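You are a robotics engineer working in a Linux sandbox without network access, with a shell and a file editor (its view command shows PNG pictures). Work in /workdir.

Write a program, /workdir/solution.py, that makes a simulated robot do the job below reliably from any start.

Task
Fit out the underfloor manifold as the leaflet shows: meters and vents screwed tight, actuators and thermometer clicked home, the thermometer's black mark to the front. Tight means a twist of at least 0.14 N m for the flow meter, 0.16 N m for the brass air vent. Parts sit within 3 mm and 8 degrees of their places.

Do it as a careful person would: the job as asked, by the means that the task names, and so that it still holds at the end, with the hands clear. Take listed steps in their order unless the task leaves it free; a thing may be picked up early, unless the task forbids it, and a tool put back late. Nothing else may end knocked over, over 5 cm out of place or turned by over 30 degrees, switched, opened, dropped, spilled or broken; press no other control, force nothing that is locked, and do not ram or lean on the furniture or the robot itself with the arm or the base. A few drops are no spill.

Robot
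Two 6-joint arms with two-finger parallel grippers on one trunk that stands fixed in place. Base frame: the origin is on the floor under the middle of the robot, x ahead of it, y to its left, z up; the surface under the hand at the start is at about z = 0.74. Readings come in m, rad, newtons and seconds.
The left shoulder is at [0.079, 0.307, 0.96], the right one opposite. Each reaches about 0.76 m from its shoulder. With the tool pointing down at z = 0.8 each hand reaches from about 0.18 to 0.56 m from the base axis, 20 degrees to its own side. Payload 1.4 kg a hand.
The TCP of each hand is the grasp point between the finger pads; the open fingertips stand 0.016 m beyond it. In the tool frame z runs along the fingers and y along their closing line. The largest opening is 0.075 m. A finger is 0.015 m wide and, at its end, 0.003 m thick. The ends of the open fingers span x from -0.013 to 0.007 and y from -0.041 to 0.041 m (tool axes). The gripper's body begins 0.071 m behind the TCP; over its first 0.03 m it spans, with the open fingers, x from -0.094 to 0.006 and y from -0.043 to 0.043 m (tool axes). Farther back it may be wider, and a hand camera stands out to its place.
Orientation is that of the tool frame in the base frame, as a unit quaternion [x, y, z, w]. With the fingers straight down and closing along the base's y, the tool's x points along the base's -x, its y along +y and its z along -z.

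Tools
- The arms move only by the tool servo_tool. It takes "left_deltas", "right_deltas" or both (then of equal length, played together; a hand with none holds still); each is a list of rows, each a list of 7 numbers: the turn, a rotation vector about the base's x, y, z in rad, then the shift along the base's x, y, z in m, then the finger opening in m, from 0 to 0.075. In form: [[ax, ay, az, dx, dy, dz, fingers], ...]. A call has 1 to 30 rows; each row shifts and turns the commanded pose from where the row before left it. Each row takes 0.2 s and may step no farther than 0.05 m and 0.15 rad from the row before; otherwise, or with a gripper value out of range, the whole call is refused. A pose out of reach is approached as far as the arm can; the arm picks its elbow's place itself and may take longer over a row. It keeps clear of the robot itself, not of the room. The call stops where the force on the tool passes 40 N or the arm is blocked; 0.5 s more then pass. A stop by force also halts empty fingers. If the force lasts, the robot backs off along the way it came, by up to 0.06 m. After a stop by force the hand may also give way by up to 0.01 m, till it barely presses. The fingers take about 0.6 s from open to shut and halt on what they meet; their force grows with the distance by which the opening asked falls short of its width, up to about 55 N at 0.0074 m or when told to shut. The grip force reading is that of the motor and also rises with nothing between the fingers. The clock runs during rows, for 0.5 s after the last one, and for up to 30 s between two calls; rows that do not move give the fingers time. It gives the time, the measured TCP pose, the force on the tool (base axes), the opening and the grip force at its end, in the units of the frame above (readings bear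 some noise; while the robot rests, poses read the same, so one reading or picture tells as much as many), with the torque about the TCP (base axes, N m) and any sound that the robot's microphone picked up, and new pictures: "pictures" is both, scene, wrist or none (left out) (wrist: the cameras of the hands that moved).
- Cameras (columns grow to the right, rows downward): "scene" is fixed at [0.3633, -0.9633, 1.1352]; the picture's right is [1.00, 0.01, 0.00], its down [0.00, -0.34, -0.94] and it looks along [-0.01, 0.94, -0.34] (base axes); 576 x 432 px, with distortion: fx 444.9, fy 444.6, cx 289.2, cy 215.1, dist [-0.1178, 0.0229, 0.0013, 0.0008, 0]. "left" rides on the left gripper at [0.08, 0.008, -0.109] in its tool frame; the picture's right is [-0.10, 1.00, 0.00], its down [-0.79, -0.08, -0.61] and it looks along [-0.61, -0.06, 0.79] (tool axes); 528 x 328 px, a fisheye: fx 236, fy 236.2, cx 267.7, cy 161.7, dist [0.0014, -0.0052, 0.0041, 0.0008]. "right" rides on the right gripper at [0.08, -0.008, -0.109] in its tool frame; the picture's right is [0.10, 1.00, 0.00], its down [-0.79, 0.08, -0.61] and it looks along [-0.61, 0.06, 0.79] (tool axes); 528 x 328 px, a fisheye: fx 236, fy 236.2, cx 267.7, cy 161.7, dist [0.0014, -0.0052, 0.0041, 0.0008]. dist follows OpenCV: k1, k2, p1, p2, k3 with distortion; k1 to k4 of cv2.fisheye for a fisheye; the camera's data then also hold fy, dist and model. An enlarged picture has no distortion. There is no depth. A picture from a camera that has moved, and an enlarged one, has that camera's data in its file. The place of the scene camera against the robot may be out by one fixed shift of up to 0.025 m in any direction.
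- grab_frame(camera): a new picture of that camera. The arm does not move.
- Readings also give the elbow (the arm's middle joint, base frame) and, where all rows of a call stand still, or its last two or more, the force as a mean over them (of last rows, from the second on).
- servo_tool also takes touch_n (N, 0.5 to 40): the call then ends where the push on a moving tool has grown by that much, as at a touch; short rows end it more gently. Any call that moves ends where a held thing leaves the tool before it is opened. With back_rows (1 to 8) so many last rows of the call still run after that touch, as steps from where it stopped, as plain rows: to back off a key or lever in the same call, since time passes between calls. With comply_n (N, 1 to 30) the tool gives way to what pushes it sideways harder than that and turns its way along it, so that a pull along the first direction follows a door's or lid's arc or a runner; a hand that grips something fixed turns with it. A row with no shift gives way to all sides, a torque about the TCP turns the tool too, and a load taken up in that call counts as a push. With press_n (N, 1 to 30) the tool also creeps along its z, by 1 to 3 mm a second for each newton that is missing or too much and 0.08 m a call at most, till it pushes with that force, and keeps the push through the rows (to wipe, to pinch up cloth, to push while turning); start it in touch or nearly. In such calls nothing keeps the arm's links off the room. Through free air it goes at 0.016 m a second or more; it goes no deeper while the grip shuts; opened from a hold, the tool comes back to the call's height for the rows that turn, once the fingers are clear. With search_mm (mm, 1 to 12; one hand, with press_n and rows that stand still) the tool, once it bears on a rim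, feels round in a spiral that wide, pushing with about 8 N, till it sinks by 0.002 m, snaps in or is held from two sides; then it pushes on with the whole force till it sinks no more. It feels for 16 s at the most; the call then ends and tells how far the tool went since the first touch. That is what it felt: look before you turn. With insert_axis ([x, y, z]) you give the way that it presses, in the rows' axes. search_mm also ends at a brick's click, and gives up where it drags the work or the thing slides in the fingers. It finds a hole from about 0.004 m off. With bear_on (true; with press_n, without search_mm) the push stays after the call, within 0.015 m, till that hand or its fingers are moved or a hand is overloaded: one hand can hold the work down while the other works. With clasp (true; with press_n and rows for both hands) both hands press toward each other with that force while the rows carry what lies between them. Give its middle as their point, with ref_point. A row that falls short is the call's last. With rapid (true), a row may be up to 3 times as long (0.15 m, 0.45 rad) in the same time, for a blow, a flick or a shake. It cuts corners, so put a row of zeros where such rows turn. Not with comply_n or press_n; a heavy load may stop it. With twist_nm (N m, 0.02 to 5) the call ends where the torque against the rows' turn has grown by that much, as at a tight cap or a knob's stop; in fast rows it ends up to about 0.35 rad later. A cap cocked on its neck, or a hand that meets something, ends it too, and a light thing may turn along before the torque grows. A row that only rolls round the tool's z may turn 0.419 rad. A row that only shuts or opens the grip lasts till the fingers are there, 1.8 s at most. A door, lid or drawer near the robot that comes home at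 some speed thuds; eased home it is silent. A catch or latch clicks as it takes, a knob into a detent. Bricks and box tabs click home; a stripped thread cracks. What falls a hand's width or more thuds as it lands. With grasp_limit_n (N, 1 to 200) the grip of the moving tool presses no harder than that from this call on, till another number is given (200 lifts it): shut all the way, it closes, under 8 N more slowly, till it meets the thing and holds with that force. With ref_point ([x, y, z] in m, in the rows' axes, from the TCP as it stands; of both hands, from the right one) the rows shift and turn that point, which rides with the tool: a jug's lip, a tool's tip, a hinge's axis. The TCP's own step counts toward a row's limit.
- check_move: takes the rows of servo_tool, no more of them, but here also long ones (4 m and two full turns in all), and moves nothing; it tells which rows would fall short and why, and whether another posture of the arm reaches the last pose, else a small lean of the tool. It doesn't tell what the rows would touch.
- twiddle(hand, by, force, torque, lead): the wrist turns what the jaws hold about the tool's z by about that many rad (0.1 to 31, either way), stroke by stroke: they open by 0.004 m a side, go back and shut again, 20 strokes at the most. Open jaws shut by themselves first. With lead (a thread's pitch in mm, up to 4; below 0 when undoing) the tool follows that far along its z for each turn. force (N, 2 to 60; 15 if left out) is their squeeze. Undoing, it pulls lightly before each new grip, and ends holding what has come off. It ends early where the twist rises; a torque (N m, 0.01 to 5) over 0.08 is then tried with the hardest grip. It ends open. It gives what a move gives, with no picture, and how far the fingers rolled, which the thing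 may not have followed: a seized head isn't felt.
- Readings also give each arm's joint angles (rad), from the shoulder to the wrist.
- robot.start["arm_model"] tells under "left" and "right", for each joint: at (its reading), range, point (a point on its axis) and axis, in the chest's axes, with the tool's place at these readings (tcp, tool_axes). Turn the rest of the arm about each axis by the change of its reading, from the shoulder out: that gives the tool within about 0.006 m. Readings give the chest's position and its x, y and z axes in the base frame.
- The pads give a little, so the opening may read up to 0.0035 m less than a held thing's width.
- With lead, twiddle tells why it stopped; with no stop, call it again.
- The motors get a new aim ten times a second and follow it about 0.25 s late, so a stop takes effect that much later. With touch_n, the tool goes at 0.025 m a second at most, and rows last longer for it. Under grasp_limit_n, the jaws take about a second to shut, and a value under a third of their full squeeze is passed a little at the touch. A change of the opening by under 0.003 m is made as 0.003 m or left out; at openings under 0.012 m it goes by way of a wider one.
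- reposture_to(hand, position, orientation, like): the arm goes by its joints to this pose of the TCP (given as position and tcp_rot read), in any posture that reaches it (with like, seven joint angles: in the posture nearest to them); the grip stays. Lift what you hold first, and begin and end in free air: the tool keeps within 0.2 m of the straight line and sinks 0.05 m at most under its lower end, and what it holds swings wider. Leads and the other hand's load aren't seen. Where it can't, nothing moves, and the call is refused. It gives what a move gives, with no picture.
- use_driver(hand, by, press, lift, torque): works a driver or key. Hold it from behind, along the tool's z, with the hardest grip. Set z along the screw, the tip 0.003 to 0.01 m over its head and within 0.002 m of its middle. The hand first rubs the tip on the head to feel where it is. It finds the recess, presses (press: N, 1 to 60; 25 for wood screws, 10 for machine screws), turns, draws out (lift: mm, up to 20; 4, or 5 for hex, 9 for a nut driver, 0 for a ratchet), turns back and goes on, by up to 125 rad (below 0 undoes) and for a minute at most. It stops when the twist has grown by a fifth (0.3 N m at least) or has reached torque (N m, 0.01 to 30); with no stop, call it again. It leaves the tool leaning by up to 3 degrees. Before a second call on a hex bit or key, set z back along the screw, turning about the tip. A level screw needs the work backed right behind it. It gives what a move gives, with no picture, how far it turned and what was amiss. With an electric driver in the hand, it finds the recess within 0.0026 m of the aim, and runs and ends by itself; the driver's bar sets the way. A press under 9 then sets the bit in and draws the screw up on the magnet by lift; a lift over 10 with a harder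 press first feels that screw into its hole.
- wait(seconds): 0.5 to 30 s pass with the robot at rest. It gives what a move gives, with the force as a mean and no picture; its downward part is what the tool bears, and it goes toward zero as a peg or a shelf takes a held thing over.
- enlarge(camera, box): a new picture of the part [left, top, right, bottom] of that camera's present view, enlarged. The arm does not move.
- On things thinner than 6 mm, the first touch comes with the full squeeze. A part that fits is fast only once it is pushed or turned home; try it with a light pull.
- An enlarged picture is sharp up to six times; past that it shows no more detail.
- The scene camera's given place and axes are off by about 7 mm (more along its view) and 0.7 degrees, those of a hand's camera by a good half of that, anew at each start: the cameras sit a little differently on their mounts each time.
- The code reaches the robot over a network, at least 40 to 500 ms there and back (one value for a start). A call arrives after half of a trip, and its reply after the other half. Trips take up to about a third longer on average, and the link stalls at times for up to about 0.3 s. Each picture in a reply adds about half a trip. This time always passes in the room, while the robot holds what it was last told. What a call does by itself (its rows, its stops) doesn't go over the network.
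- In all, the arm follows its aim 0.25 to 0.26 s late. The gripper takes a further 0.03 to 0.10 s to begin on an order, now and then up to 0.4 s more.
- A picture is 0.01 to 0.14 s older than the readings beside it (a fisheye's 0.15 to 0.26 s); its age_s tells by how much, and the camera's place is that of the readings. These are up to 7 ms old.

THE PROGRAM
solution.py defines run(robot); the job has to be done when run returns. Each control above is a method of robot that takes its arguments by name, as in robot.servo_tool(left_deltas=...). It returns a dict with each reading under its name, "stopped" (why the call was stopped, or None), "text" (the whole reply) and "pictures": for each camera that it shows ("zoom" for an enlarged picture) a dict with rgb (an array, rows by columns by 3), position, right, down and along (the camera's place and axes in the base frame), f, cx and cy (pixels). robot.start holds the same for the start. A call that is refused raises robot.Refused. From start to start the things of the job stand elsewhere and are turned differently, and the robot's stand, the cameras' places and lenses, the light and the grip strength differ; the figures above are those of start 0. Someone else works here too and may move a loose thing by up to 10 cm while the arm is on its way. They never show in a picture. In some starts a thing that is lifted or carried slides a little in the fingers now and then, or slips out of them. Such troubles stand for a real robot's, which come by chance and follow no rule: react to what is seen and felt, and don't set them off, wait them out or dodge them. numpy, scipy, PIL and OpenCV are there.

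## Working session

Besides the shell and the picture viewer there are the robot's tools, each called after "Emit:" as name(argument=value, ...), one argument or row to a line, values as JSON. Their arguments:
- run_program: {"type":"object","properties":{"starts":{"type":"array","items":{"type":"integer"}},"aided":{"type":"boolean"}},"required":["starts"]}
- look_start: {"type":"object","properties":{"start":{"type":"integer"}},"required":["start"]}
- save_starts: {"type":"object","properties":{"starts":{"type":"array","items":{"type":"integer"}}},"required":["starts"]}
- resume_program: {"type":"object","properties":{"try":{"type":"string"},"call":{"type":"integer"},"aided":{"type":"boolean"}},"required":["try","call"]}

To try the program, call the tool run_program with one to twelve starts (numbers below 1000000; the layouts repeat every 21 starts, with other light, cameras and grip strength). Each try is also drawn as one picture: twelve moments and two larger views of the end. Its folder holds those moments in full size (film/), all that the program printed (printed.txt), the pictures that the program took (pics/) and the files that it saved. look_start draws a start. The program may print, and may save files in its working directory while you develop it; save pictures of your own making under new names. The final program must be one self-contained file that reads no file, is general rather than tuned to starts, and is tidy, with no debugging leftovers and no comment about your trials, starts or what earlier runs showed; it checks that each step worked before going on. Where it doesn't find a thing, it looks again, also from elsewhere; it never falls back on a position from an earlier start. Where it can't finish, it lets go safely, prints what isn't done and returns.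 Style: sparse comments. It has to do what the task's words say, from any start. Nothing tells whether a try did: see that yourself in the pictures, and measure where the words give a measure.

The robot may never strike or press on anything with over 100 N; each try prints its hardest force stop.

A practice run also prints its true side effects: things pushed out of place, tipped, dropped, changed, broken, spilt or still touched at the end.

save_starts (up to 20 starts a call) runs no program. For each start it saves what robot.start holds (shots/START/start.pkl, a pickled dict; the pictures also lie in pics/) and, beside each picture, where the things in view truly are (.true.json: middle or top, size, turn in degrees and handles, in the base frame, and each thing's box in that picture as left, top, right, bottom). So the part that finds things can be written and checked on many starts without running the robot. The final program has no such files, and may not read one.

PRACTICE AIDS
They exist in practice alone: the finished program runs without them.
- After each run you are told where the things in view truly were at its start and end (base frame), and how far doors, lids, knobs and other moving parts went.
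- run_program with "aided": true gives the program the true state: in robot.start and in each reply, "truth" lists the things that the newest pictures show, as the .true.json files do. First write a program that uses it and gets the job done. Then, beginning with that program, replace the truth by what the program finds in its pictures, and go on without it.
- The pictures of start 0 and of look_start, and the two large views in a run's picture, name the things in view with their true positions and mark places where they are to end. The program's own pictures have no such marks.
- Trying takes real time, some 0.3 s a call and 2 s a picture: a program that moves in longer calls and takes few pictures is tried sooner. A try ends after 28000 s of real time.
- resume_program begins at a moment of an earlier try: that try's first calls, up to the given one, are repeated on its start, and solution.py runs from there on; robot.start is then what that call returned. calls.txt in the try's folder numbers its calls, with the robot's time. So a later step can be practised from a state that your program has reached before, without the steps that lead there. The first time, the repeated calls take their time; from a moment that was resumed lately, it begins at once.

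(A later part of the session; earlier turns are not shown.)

```bash
cd /workdir; cut -c1-230 runs/008_start18/dev.txt | sed 's/, /,/g'
```

```text
[0] travel 0.84 7 20.0
[4]    fit#1 fingertips s=0.86 n=178 u=2 d=[4.7,2.5,-0.8] [0.2,-0.2,0.0]
[5]    fit#2 manifold s=0.68 n=365 u=1 d=[-27.3,7.3,-17.2] [0.6,4.4,-0.6]
[5] travel 0.84 7 20.0
[9]    fit#3 manifold s=0.70 n=435 u=3 d=[2.0,0.5,-0.9] [-0.0,0.8,0.6]
[9] travel 0.84 13 20.0
[13]    fit#4 manifold s=0.70 n=339 u=5 d=[-2.8,-1.4,0.0] [0.1,0.3,-0.6]
[13] 5 #############################################
[13] travel 0.84 14 19.7
[17]    fit#5 flow meter s=0.68 n=227 u=4 d=[11.6,7.7,1.9] [0.4,-0.2,0.3]
[22] picked t=20.0 lag [-0.8,-2.1,1.3] [-0.4,0.1,-0.6] F [0.72,0.64,3.66] T [-0.06,0.02,-0.01] gap 23.6 55.1 q6 7.8
[23] room 0.019373260395139202
[23] travel 0.88 13 16.9
[27]    fit#6 manifold s=0.71 n=183 u=2 d=[-1.0,0.7,-2.4] [0.1,0.7,0.2]
[27]    fit#7 flow meter s=0.72 n=224 u=0 d=[-0.2,-0.4,-0.7] [-0.5,0.2,0.0]
[27] grip [0.7,0.1,27.1] [-5.4,0.0]
[27] seen t=24.8 lag [0.3,-1.4,0.7] [-0.7,-0.3,-0.8] F [-3.0,1.8,-0.7] T [-0.05,0.01,0.01] gap 23.6 54.5 q6 -104.3 part [-0.1,-2.4,23.2] [-0.8,1.1]
[34]    fit#8 manifold s=0.69 n=158 u=2 d=[-0.2,-1.0,0.1] [-0.0,-0.0,-0.2]
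[34]    fit#9 flow meter s=0.72 n=223 u=0 d=[0.0,-0.1,0.0] [-0.0,-0.0,-0.0]
[34] grip [0.8,0.1,27.1] [-5.4,0.1]
[34] seen t=30.0 lag [-1.0,-1.0,-1.0] [-0.2,0.4,-0.1] F [0.4,-0.2,-0.5] T [-0.02,0.01,0.01] gap 23.6 54.6 q6 -105.4 part [0.9,0.6,3.2] [-0.2,-0.0]
[39] aligned t=34.8 lag [-2.0,-0.5,-0.2] [0.1,0.3,-0.4] F [-1.5,0.9,-2.0] T [-0.01,0.01,0.01] gap 23.6 55.1 q6 -105.4 part [0.5,0.5,3.4] [-0.1,-0.0]
[40] down t=36.2 lag [-1.7,-0.9,0.9] [0.0,0.3,-0.4] F [-1.93,0.94,-0.35] T [0.0,0.05,0.0] gap 23.6 54.6 q6 -105.4 part [0.9,0.1,2.5] [-0.2,-0.0]
[41] down t=37.6 lag [-1.4,-0.6,1.4] [0.0,0.2,-0.4] F [0.64,-0.25,0.13] T [0.02,0.03,-0.01] gap 23.6 55.2 q6 -105.4 part [1.2,0.4,1.0] [-0.2,0.0]
[42] down t=38.9 lag [-1.9,-0.8,1.5] [-0.0,0.4,-0.4] F [-0.89,0.28,0.35] T [0.01,0.05,0.03] gap 23.6 54.9 q6 -105.4 part [0.7,0.5,-1.0] [-0.1,-0.1]
[43] down t=40.3 lag [-2.1,-0.8,2.0] [0.0,0.3,-0.4] F [1.62,-0.34,4.04] T [-0.04,-0.02,0.02] gap 23.6 54.7 q6 -105.4 part [0.5,0.2,-2.4] [-0.2,-0.0]
[44] TRUTH [[0.461,0.111,0.88],-7.0,0,[0.847,0.913]] [([0.417,0.025,0.8],-87.0)]
[45] turned t=46.6 lag [-1.4,0.3,1.6] [0.4,0.1,2.1] F [2.0,-0.4,5.5] T [-0.11,0.05,0.02] gap 23.6 55.6 q6 105.0 part [1.8,2.4,-3.7] [-0.3,-0.9]
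[46] TRUTH [[0.461,0.111,0.879],136.0,0,[0.846,0.912]] [([0.417,0.025,0.8],-87.0)]
[51] shut t=56.7 lag [-0.3,-1.2,0.5] [-0.4,-0.1,0.1] F [-1.24,0.81,-0.01] T [0.0,0.01,-0.07] gap 23.6 55.1 q6 -107.3 part [1.1,1.9,-5.0] [-0.1,-0.8]
[52] turned t=63.1 lag [0.2,-1.4,0.5] [0.0,0.1,2.1] F [1.6,0.6,2.0] T [-0.27,-0.28,0.08] gap 23.6 54.4 q6 105.0 part [1.4,1.8,-3.4] [-0.2,-0.4]
[53] TRUTH [[0.461,0.111,0.878],-84.0,0,[0.845,0.911]] [([0.417,0.025,0.8],-87.0)]
[58] shut t=73.2 lag [-0.0,-2.6,-2.0] [-0.6,0.1,-0.3] F [-1.08,0.08,-0.05] T [-0.05,0.03,0.01] gap 23.6 54.9 q6 -107.1 part [0.2,1.8,-4.0] [-0.0,-0.5]
[59] turned t=79.7 lag [0.8,-1.7,-1.9] [-0.2,-0.1,2.2] F [3.0,-0.3,0.3] T [-0.2,0.01,0.02] gap 23.6 54.5 q6 105.1 part [1.3,2.0,-6.4] [-0.4,-0.3]
[60] TRUTH [[0.461,0.111,0.877],56.0,0,[0.844,0.91]] [([0.417,0.025,0.8],-87.0)]
[65] shut t=90.0 lag [-0.4,-2.8,-1.6] [-0.4,0.4,-0.4] F [-0.33,-0.51,-0.22] T [-0.08,-0.02,0.0] gap 23.6 55.1 q6 -106.5 part [-0.1,2.2,-6.6] [-0.2,-0.4]
[66] turned t=96.6 lag [0.7,-1.3,-1.3] [0.1,0.2,1.4] F [2.1,-1.2,0.1] T [-0.17,-0.09,0.08] gap 23.6 54.7 q6 106.0 part [1.9,2.7,-7.2] [-0.1,-0.6]
[67] TRUTH [[0.461,0.111,0.876],-163.0,0,[0.843,0.909]] [([0.417,0.025,0.8],-87.0)]
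[72] shut t=106.6 lag [-0.1,-2.1,-1.5] [-0.2,-0.1,-0.0] F [3.66,-1.54,0.19] T [0.08,0.28,-0.06] gap 23.6 55.0 q6 -107.4 part [2.4,2.7,-7.3] [-0.1,-0.5]
[73]    ! servo_tool stopped=stopped in row 28 (left hand): the torque grew by the amount asked; the commanded pose is now the measured one []
[73] turned t=112.9 lag [0.0,0.0,0.0] [0.0,0.0,0.0] F [-1.3,0.9,0.8] T [0.06,0.12,-0.3] gap 23.6 54.8 q6 85.3 part [1.7,2.7,-8.4] [-0.0,-0.5]
[74] TRUTH [[0.461,0.111,0.875],-1.0,0,[0.842,0.908]] [([0.417,0.026,0.8],-87.0)]
[76]    fit#10 manifold s=0.48 n=253 u=4 d=[2.3,2.6,-0.0] [0.1,0.0,0.5]
[76]    fit#11 flow meter s=0.71 n=220 u=1 d=[-0.2,-0.5,1.4] [-0.3,-0.0,0.0]
[76] grip [0.2,0.1,25.7] [-5.1,-0.1]
[76] seen t=112.9 lag [-0.2,0.3,-0.6] [0.2,-0.0,0.5] F [-1.3,0.9,0.8] T [0.06,0.12,-0.3] gap 23.6 54.8 q6 85.3 part [1.4,2.5,-7.6] [-0.1,-0.3]
[77] more t=114.8 lag [-0.0,0.3,0.3] [0.1,-0.1,2.8] F [2.7,-1.7,-0.5] T [0.04,0.09,-0.04] gap 23.6 54.8 q6 84.8 part [1.8,2.4,-6.8] [-0.2,-0.1]
[78] more t=115.6 lag [-0.6,-0.5,0.3] [0.2,-0.0,4.7] F [3.4,-1.7,2.9] T [0.06,0.22,0.28] gap 23.6 54.6 q6 85.1 part [1.1,1.6,-6.9] [-0.1,-0.2]
[79] more t=116.4 lag [-0.7,-0.4,0.3] [0.2,-0.2,5.0] F [2.5,-2.0,4.4] T [0.05,0.16,0.27] gap 23.6 55.0 q6 87.0 part [1.1,1.6,-6.9] [-0.3,-0.1]
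[80] more t=117.1 lag [-0.6,-0.3,0.2] [0.1,-0.3,5.1] F [3.3,-2.2,3.2] T [0.07,0.24,0.26] gap 23.6 55.3 q6 89.2 part [1.2,1.6,-7.0] [-0.4,-0.0]
[81] TRUTH [[0.461,0.111,0.875],-5.0,0,[0.842,0.908]] [([0.417,0.026,0.8],-87.0)]
[82] more t=118.2 lag [-0.5,0.2,0.1] [0.2,-0.0,5.2] F [-1.1,-0.4,0.5] T [0.05,0.09,0.28] gap 23.6 54.6 q6 91.5 part [0.9,1.3,-7.2] [-0.1,-0.1]
[83] more t=119.0 lag [-0.6,-0.0,0.3] [0.1,-0.2,5.7] F [1.6,-2.8,3.5] T [0.05,0.07,0.33] gap 23.6 55.3 q6 93.3 part [0.8,1.0,-7.0] [-0.3,0.1]
[84] more t=119.8 lag [-0.7,-0.2,0.4] [-0.0,-0.3,5.8] F [3.2,-2.9,2.7] T [0.09,0.12,0.38] gap 23.6 55.7 q6 95.4 part [0.6,0.7,-7.0] [-0.4,0.2]
[85] more t=120.5 lag [-1.0,-0.5,0.3] [-0.1,-0.3,5.6] F [3.6,-2.8,2.5] T [0.1,0.2,0.43] gap 23.6 54.6 q6 97.9 part [0.3,0.4,-7.0] [-0.4,0.3]
[86] TRUTH [[0.461,0.111,0.875],-7.0,0,[0.842,0.908]] [([0.417,0.026,0.8],-87.0)]
[87] more t=121.4 lag [-0.8,-0.2,0.3] [-0.0,-0.2,6.4] F [1.9,-2.1,2.7] T [0.05,0.08,0.49] gap 23.6 55.0 q6 99.4 part [0.3,0.6,-7.0] [-0.3,0.3]
[88] more t=122.2 lag [-0.8,-0.3,0.3] [-0.0,-0.1,6.6] F [1.6,-1.8,2.6] T [0.03,0.03,0.53] gap 23.6 55.3 q6 101.6 part [0.2,0.6,-7.1] [-0.2,0.3]
[89] more t=122.9 lag [-1.4,-0.6,0.2] [-0.1,-0.1,6.2] F [2.2,-1.7,3.2] T [0.07,0.09,0.47] gap 23.6 54.9 q6 104.2 part [-0.4,0.2,-7.3] [-0.2,0.4]
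[90] more t=123.7 lag [-1.2,-0.5,0.2] [-0.2,-0.1,5.8] F [2.2,-2.7,3.4] T [0.06,0.11,0.4] gap 23.6 55.1 q6 106.9 part [-0.3,0.4,-7.2] [-0.1,0.4]
[91] TRUTH [[0.461,0.111,0.875],-7.0,0,[0.842,0.908]] [([0.417,0.026,0.8],-87.0)]
[92] open t=125.4 lag [-0.6,-1.3,0.8] [-0.2,0.2,3.7] F [-1.82,0.49,-0.39] T [-0.03,-0.01,0.01] gap 37.0 0.0 q6 109.1
[95] TRUTH [[0.461,0.111,0.875],-7.0,0,[0.842,0.908]] [([0.417,0.026,0.8],-87.0)]
[95] 25 .....################....###############.....
[95] travel 0.84 23 10.1
[99]    fit#12 flow meter s=0.70 n=226 u=2 d=[8.3,4.7,1.5] [0.2,-0.3,0.2]
[104] picked t=138.3 lag [-1.2,-1.2,1.0] [-1.5,0.0,3.1] F [-0.27,0.4,0.62] T [-0.03,0.01,0.06] gap 23.6 55.1 q6 -1.3
[105] room 0.08419469514127319
[105] travel 0.95 17 18.3
[109]    fit#13 manifold s=0.73 n=296 u=1 d=[0.7,1.8,-1.4] [0.0,0.0,0.0]
[109]    fit#14 flow meter s=0.73 n=201 u=0 d=[0.4,-0.1,0.1] [0.3,0.6,-0.1]
[109] grip [6.7,0.1,25.0] [-24.7,0.0]
[109] seen t=143.9 lag [-3.3,1.3,1.9] [-0.3,1.0,3.4] F [-0.7,0.2,0.0] T [0.02,0.05,0.0] gap 23.6 54.9 q6 7.0 part [-3.3,1.5,23.3] [1.3,0.1]
[116]    fit#15 manifold s=0.75 n=282 u=6 d=[-1.1,-1.5,0.9] [-0.1,-0.0,-0.2]
[116]    fit#16 flow meter s=0.71 n=217 u=0 d=[-0.1,0.0,0.1] [-0.1,-0.1,-0.0]
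[116] grip [6.7,0.1,24.9] [-24.6,0.1]
[116] seen t=149.3 lag [-2.0,-1.2,-0.4] [-0.9,1.0,2.9] F [-1.1,1.5,-1.1] T [-0.02,0.01,-0.01] gap 23.6 55.1 q6 7.2 part [3.3,0.9,3.3] [-0.6,-0.1]
[121] aligned t=154.4 lag [0.5,1.1,0.4] [0.1,0.5,2.5] F [0.3,-0.8,0.1] T [-0.01,0.0,-0.01] gap 23.6 54.7 q6 7.2 part [-1.4,1.1,1.6] [0.3,-0.5]
[122] down t=155.8 lag [-0.6,1.2,1.3] [0.0,0.8,2.6] F [0.9,-0.43,0.18] T [0.01,0.02,-0.03] gap 23.6 54.8 q6 7.0 part [-1.8,2.5,0.5] [0.4,-0.6]
[123] down t=157.1 lag [0.2,1.0,-0.8] [-0.2,0.4,2.6] F [1.16,-0.48,-0.73] T [0.09,0.06,0.02] gap 23.6 55.0 q6 7.1 part [-1.4,1.3,-3.5] [0.1,-0.4]
[124] down t=158.5 lag [0.2,1.0,0.9] [-0.1,0.5,2.6] F [0.95,-0.07,1.04] T [0.06,0.06,0.0] gap 23.6 54.8 q6 7.1 part [-1.4,1.4,-3.8] [0.1,-0.4]
[125] down t=159.9 lag [0.5,1.4,2.8] [-0.1,0.4,2.6] F [1.14,-0.53,6.05] T [0.05,0.08,0.01] gap 23.6 55.0 q6 7.1 part [-1.2,1.8,-3.9] [0.1,-0.4]
[126] TRUTH [[0.464,0.056,0.88],-119.0,0,[0.847,0.913]] [([0.417,0.026,0.8],-87.0)]
[127] turned t=162.8 lag [2.1,1.8,3.0] [1.4,0.6,4.7] F [-2.5,1.4,3.0] T [0.14,0.07,0.08] gap 23.6 55.6 q6 84.5 part [0.8,2.3,-4.0] [0.5,-1.6]
[128] TRUTH [[0.464,0.056,0.879],167.0,0,[0.846,0.912]] [([0.417,0.026,0.8],-87.0)]
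[133] shut t=169.6 lag [-2.5,0.4,-0.9] [-0.8,1.5,3.1] F [1.86,-0.68,0.2] T [-0.01,0.21,0.02] gap 23.6 54.9 q6 10.2 part [-0.5,2.4,-5.0] [0.4,-1.4]
[134] turned t=173.3 lag [-1.5,0.9,-0.0] [1.3,1.2,3.2] F [-5.0,0.5,0.2] T [0.09,-0.25,0.07] gap 23.6 54.9 q6 86.1 part [0.9,0.9,-1.9] [1.0,-1.8]
[135] TRUTH [[0.464,0.056,0.879],94.0,0,[0.846,0.912]] [([0.417,0.026,0.8],-87.0)]
[140] shut t=179.9 lag [-2.7,-0.2,-1.3] [-0.9,1.5,3.1] F [2.76,-1.38,0.53] T [0.07,0.11,0.03] gap 23.6 55.0 q6 9.2 part [3.2,-0.4,0.4] [0.4,-1.5]
[141] turned t=183.8 lag [-2.1,0.1,-0.2] [1.4,1.2,3.4] F [-7.1,1.3,-0.5] T [-0.03,-0.57,0.02] gap 23.6 54.5 q6 85.9 part [0.8,0.4,-3.1] [1.0,-1.8]
[142] TRUTH [[0.464,0.056,0.879],22.0,0,[0.846,0.912]] [([0.417,0.026,0.8],-87.0)]
[147] shut t=190.2 lag [-2.3,-0.4,-0.3] [-0.9,1.5,3.2] F [1.75,-1.02,0.08] T [-0.02,0.07,0.06] gap 23.6 55.0 q6 9.0 part [0.3,2.5,-4.7] [1.2,-1.8]
[148] turned t=194.4 lag [-2.7,0.2,0.2] [1.4,1.1,3.5] F [-4.2,0.4,0.5] T [0.11,-0.11,0.06] gap 23.6 54.6 q6 85.7 part [0.2,-0.2,-2.9] [0.9,-1.9]
[149] TRUTH [[0.464,0.056,0.878],-50.0,0,[0.845,0.911]] [([0.417,0.026,0.8],-87.0)]
[154] shut t=200.8 lag [-3.3,0.1,-1.2] [-0.7,2.1,3.0] F [-0.21,0.42,-0.46] T [-0.02,0.0,0.03] gap 23.6 54.7 q6 9.2 part [3.9,0.4,-0.9] [0.3,-1.5]
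[155] turned t=204.6 lag [-2.5,1.2,-0.5] [1.6,1.2,3.6] F [-4.4,0.4,0.6] T [0.06,-0.08,0.06] gap 23.6 55.0 q6 85.8 part [0.6,0.8,-3.5] [1.0,-2.0]
[156] TRUTH [[0.464,0.056,0.878],-123.0,0,[0.845,0.911]] [([0.417,0.026,0.8],-87.0)]
[161] shut t=211.4 lag [-3.1,-0.1,-0.1] [-0.8,1.7,3.0] F [3.09,-0.96,0.41] T [-0.05,0.15,-0.01] gap 23.6 54.9 q6 9.2 part [3.8,-0.0,-0.3] [0.5,-1.2]
[162] turned t=215.2 lag [-2.1,0.7,0.5] [1.6,1.3,4.3] F [-4.8,1.2,0.2] T [0.07,-0.05,0.05] gap 23.6 55.2 q6 85.1 part [0.7,0.8,-4.4] [1.2,-1.9]
[163] TRUTH [[0.464,0.056,0.878],165.0,0,[0.845,0.911]] [([0.417,0.026,0.8],-87.0)]
[168] shut t=221.8 lag [-3.0,-0.0,-0.2] [-0.9,1.6,3.0] F [3.01,-1.11,0.39] T [-0.04,0.2,-0.03] gap 23.6 55.0 q6 9.3 part [3.8,1.0,-2.6] [0.4,-1.4]
[169] turned t=225.6 lag [-1.6,1.0,0.4] [1.6,1.4,3.9] F [-4.5,0.3,0.1] T [0.1,-0.17,0.04] gap 23.6 55.0 q6 85.4 part [1.0,1.4,-4.9] [1.1,-2.0]
[170] TRUTH [[0.464,0.056,0.877],92.0,0,[0.844,0.911]] [([0.417,0.026,0.8],-87.0)]
[175] shut t=232.2 lag [-1.4,-0.6,1.9] [-1.0,1.2,3.2] F [-1.91,0.75,-0.12] T [-0.06,-0.03,0.03] gap 23.6 54.9 q6 8.9 part [1.6,1.6,-4.4] [0.9,-1.8]
[176] turned t=236.3 lag [-2.6,-0.3,2.7] [1.3,1.2,3.3] F [-5.5,-0.2,-0.4] T [0.08,-0.29,0.05] gap 23.6 55.4 q6 85.9 part [0.1,-0.8,-3.1] [1.1,-1.7]
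[177] TRUTH [[0.464,0.056,0.877],19.0,0,[0.844,0.91]] [([0.417,0.026,0.8],-87.0)]
[182] shut t=242.9 lag [-3.1,0.2,0.4] [-0.9,1.8,3.4] F [0.67,-0.56,-0.42] T [-0.03,0.07,0.06] gap 23.6 55.6 q6 9.2 part [2.8,-0.8,-2.0] [0.6,-1.3]
[183] turned t=246.8 lag [-1.9,1.2,1.0] [1.6,1.2,3.3] F [-7.7,0.9,-0.5] T [-0.14,-0.65,0.06] gap 23.6 55.2 q6 86.1 part [1.0,1.0,-5.1] [1.0,-2.1]
[184] TRUTH [[0.464,0.056,0.877],-53.0,0,[0.844,0.91]] [([0.417,0.026,0.8],-87.0)]
[189] shut t=253.4 lag [-2.6,-0.2,1.5] [-0.8,1.6,3.3] F [1.44,-0.09,0.3] T [-0.09,0.12,-0.04] gap 23.6 55.2 q6 8.8 part [1.4,1.5,-4.8] [1.0,-1.9]
[190] turned t=257.1 lag [-2.1,0.9,2.4] [1.1,1.4,3.6] F [-4.1,1.3,-0.7] T [0.08,-0.04,0.08] gap 23.6 55.0 q6 85.8 part [0.6,0.5,-4.8] [1.2,-1.6]
[191] TRUTH [[0.464,0.056,0.877],-125.0,0,[0.844,0.91]] [([0.417,0.026,0.8],-87.0)]
[196] shut t=263.8 lag [-2.6,0.1,1.1] [-0.9,1.5,3.2] F [1.82,-0.59,0.31] T [-0.02,0.18,0.0] gap 23.6 54.9 q6 9.4 part [3.4,-1.0,-2.7] [0.5,-1.3]
[197] turned t=267.6 lag [-1.7,1.3,2.0] [1.5,1.2,3.2] F [-5.6,1.3,-1.7] T [0.07,-0.21,0.03] gap 23.6 55.1 q6 86.2 part [0.7,0.9,-5.6] [0.9,-1.9]
[198] TRUTH [[0.464,0.056,0.876],163.0,0,[0.843,0.909]] [([0.417,0.026,0.8],-87.0)]
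[203] shut t=274.2 lag [-2.6,0.2,1.3] [-0.8,1.5,3.2] F [2.38,-1.38,0.19] T [-0.03,0.19,0.02] gap 23.6 54.9 q6 9.3 part [-0.4,1.2,-6.5] [1.1,-1.8]
[204] turned t=278.0 lag [-1.3,1.1,2.1] [1.8,1.4,3.7] F [-4.4,0.6,-0.7] T [0.08,-0.21,0.0] gap 23.6 54.4 q6 85.6 part [1.1,1.0,-6.3] [1.1,-2.2]
[205] TRUTH [[0.464,0.056,0.876],91.0,0,[0.843,0.909]] [([0.417,0.026,0.8],-87.0)]
[210] shut t=284.4 lag [-2.1,0.1,2.4] [-1.0,1.5,2.8] F [0.82,-0.24,0.28] T [-0.08,0.07,0.04] gap 23.6 55.4 q6 9.3 part [1.1,1.2,-6.0] [1.1,-2.0]
[211] turned t=288.2 lag [-1.7,1.0,3.0] [1.3,1.4,3.1] F [-5.4,0.1,-0.4] T [0.1,-0.24,0.02] gap 23.6 55.3 q6 86.3 part [0.3,0.5,-6.4] [1.2,-1.8]
[212] TRUTH [[0.464,0.056,0.876],19.0,0,[0.843,0.909]] [([0.417,0.026,0.8],-87.0)]
[217] shut t=294.8 lag [-1.7,-0.8,2.2] [-0.9,1.4,3.2] F [1.31,-0.45,-0.06] T [-0.06,0.06,-0.02] gap 23.6 55.3 q6 8.9 part [0.8,1.2,-7.1] [1.1,-1.7]
[218] turned t=298.6 lag [-1.9,-0.1,2.9] [0.9,1.4,3.4] F [-5.9,1.0,-0.3] T [0.05,-0.39,0.05] gap 23.6 55.8 q6 86.0 part [0.4,0.1,-6.4] [1.2,-1.3]
[219] TRUTH [[0.464,0.056,0.875],-54.0,0,[0.842,0.908]] [([0.417,0.026,0.8],-87.0)]
[221]    fit#17 manifold s=0.67 n=156 u=3 d=[0.8,1.9,-0.1] [0.0,0.2,-0.1]
[221]    fit#18 flow meter s=0.71 n=211 u=2 d=[0.7,1.5,-0.6] [-1.2,-0.6,0.5]
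[221] grip [8.5,0.3,24.8] [-23.8,-0.9]
[221] seen t=298.6 lag [-2.2,-0.4,2.4] [1.0,1.3,2.6] F [-5.9,1.0,-0.3] T [0.05,-0.39,0.05] gap 23.6 55.8 q6 86.0 part [-0.0,0.0,-7.0] [0.5,-0.3]
[222] more t=300.8 lag [-1.9,-0.2,3.0] [0.9,1.4,2.9] F [-6.0,1.4,-1.2] T [-0.09,-0.39,0.02] gap 23.6 55.3 q6 89.1 part [0.3,-0.0,-6.4] [0.6,-0.1]
[223] more t=301.6 lag [-1.9,-0.2,3.1] [1.0,1.6,2.6] F [-8.2,2.0,-0.2] T [-0.17,-0.59,0.04] gap 23.6 54.4 q6 91.9 part [0.5,-0.1,-6.3] [0.8,-0.2]
[224] more t=302.3 lag [-2.3,-0.0,3.4] [0.9,1.3,3.4] F [-4.6,0.1,0.1] T [0.04,-0.08,0.04] gap 23.6 55.0 q6 93.6 part [0.4,-0.1,-5.9] [0.6,0.0]
[225] more t=303.1 lag [-2.2,-0.1,3.4] [1.0,1.5,3.1] F [-5.1,2.2,0.2] T [-0.07,-0.41,0.02] gap 23.6 54.9 q6 96.5 part [0.4,-0.6,-5.9] [0.8,0.0]
[226] TRUTH [[0.464,0.056,0.875],-62.0,0,[0.842,0.908]] [([0.417,0.026,0.8],-87.0)]
[227] more t=304.0 lag [-2.6,-0.3,3.6] [1.0,1.4,3.3] F [-6.3,1.0,-1.0] T [-0.07,-0.25,0.04] gap 23.6 54.8 q6 98.8 part [0.1,-1.2,-5.6] [0.8,0.1]
[228] more t=304.7 lag [-2.8,0.1,3.4] [1.1,1.5,3.6] F [-5.2,1.7,0.1] T [-0.03,-0.07,0.03] gap 23.6 55.3 q6 100.9 part [-0.1,-1.1,-5.7] [0.9,0.2]
[229] more t=305.5 lag [-3.0,0.1,3.2] [1.2,1.4,5.5] F [-4.0,1.2,-0.5] T [-0.03,-0.06,0.03] gap 23.6 55.1 q6 101.3 part [-0.2,-1.2,-5.8] [0.9,0.2]
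[230] more t=306.3 lag [-3.2,0.4,3.1] [0.8,1.0,6.1] F [3.2,-1.0,4.1] T [0.08,0.01,0.04] gap 23.6 54.6 q6 103.2 part [-0.3,-1.1,-5.7] [0.5,0.6]
[231] TRUTH [[0.464,0.056,0.875],-68.0,0,[0.842,0.908]] [([0.417,0.026,0.8],-87.0)]
[232] more t=307.2 lag [-3.1,0.1,2.7] [0.9,0.9,7.9] F [4.0,-1.1,5.3] T [0.06,0.04,0.03] gap 23.6 54.8 q6 103.6 part [-0.4,-1.4,-5.9] [0.4,0.7]
[233] more t=307.9 lag [-3.6,0.1,2.0] [0.4,0.3,8.5] F [5.2,-2.2,3.9] T [0.17,0.27,0.02] gap 23.6 54.3 q6 105.4 part [-1.1,-1.6,-6.3] [-0.1,1.2]
[234] more t=308.7 lag [-3.1,-0.0,1.5] [0.5,0.2,10.5] F [5.5,-2.0,3.7] T [0.13,0.25,0.03] gap 23.6 55.2 q6 105.6 part [-1.1,-1.6,-6.3] [-0.2,1.2]
[235] more t=309.5 lag [-3.5,-1.0,1.1] [0.4,-0.1,10.9] F [5.8,-2.4,5.3] T [0.24,0.34,0.05] gap 23.6 55.1 q6 107.2 part [-1.7,-1.6,-6.3] [-0.3,1.3]
[236] TRUTH [[0.464,0.056,0.875],-71.0,0,[0.842,0.908]] [([0.417,0.026,0.8],-87.0)]
[237] open t=310.8 lag [-4.7,1.2,-1.6] [0.6,-0.2,9.9] F [2.54,-1.17,1.16] T [0.02,0.0,-0.01] gap 37.0 0.0 q6 108.4
[239]    ! servo_tool stopped=None ['left hand out of reach,approached as far as the arm can: row 1 (row 1: joint 4 at its end (1 is at the shoulder); short by 0.016 m and 0.0 rad)']
[240] TRUTH [[0.464,0.056,0.875],-71.0,0,[0.842,0.908]] [([0.417,0.026,0.8],-87.0)]
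[240] real time 392.2176191806793 cpu 13.285975445
```

```bash
cd /workdir && ls && wc -l src/*.py dev/*.py
```

```text
__pycache__
dev
pics
runs
shots
solution.py
src
start0
  137 src/10_geometry.py
  294 src/20_shapes.py
  216 src/30_vision.py
  101 src/40_calibration.py
  144 src/50_arm.py
   79 dev/base0.py
   18 dev/bun.py
   49 dev/e1.py
   22 dev/e2.py
   56 dev/hooks.py
   27 dev/kin0.py
    7 dev/ld.py
   18 dev/mont.py
   29 dev/t.py
   40 dev/t2.py
   21 dev/t3.py
    6 dev/tail.py
  111 dev/trk.py
  101 dev/x0.py
 1476 total
```

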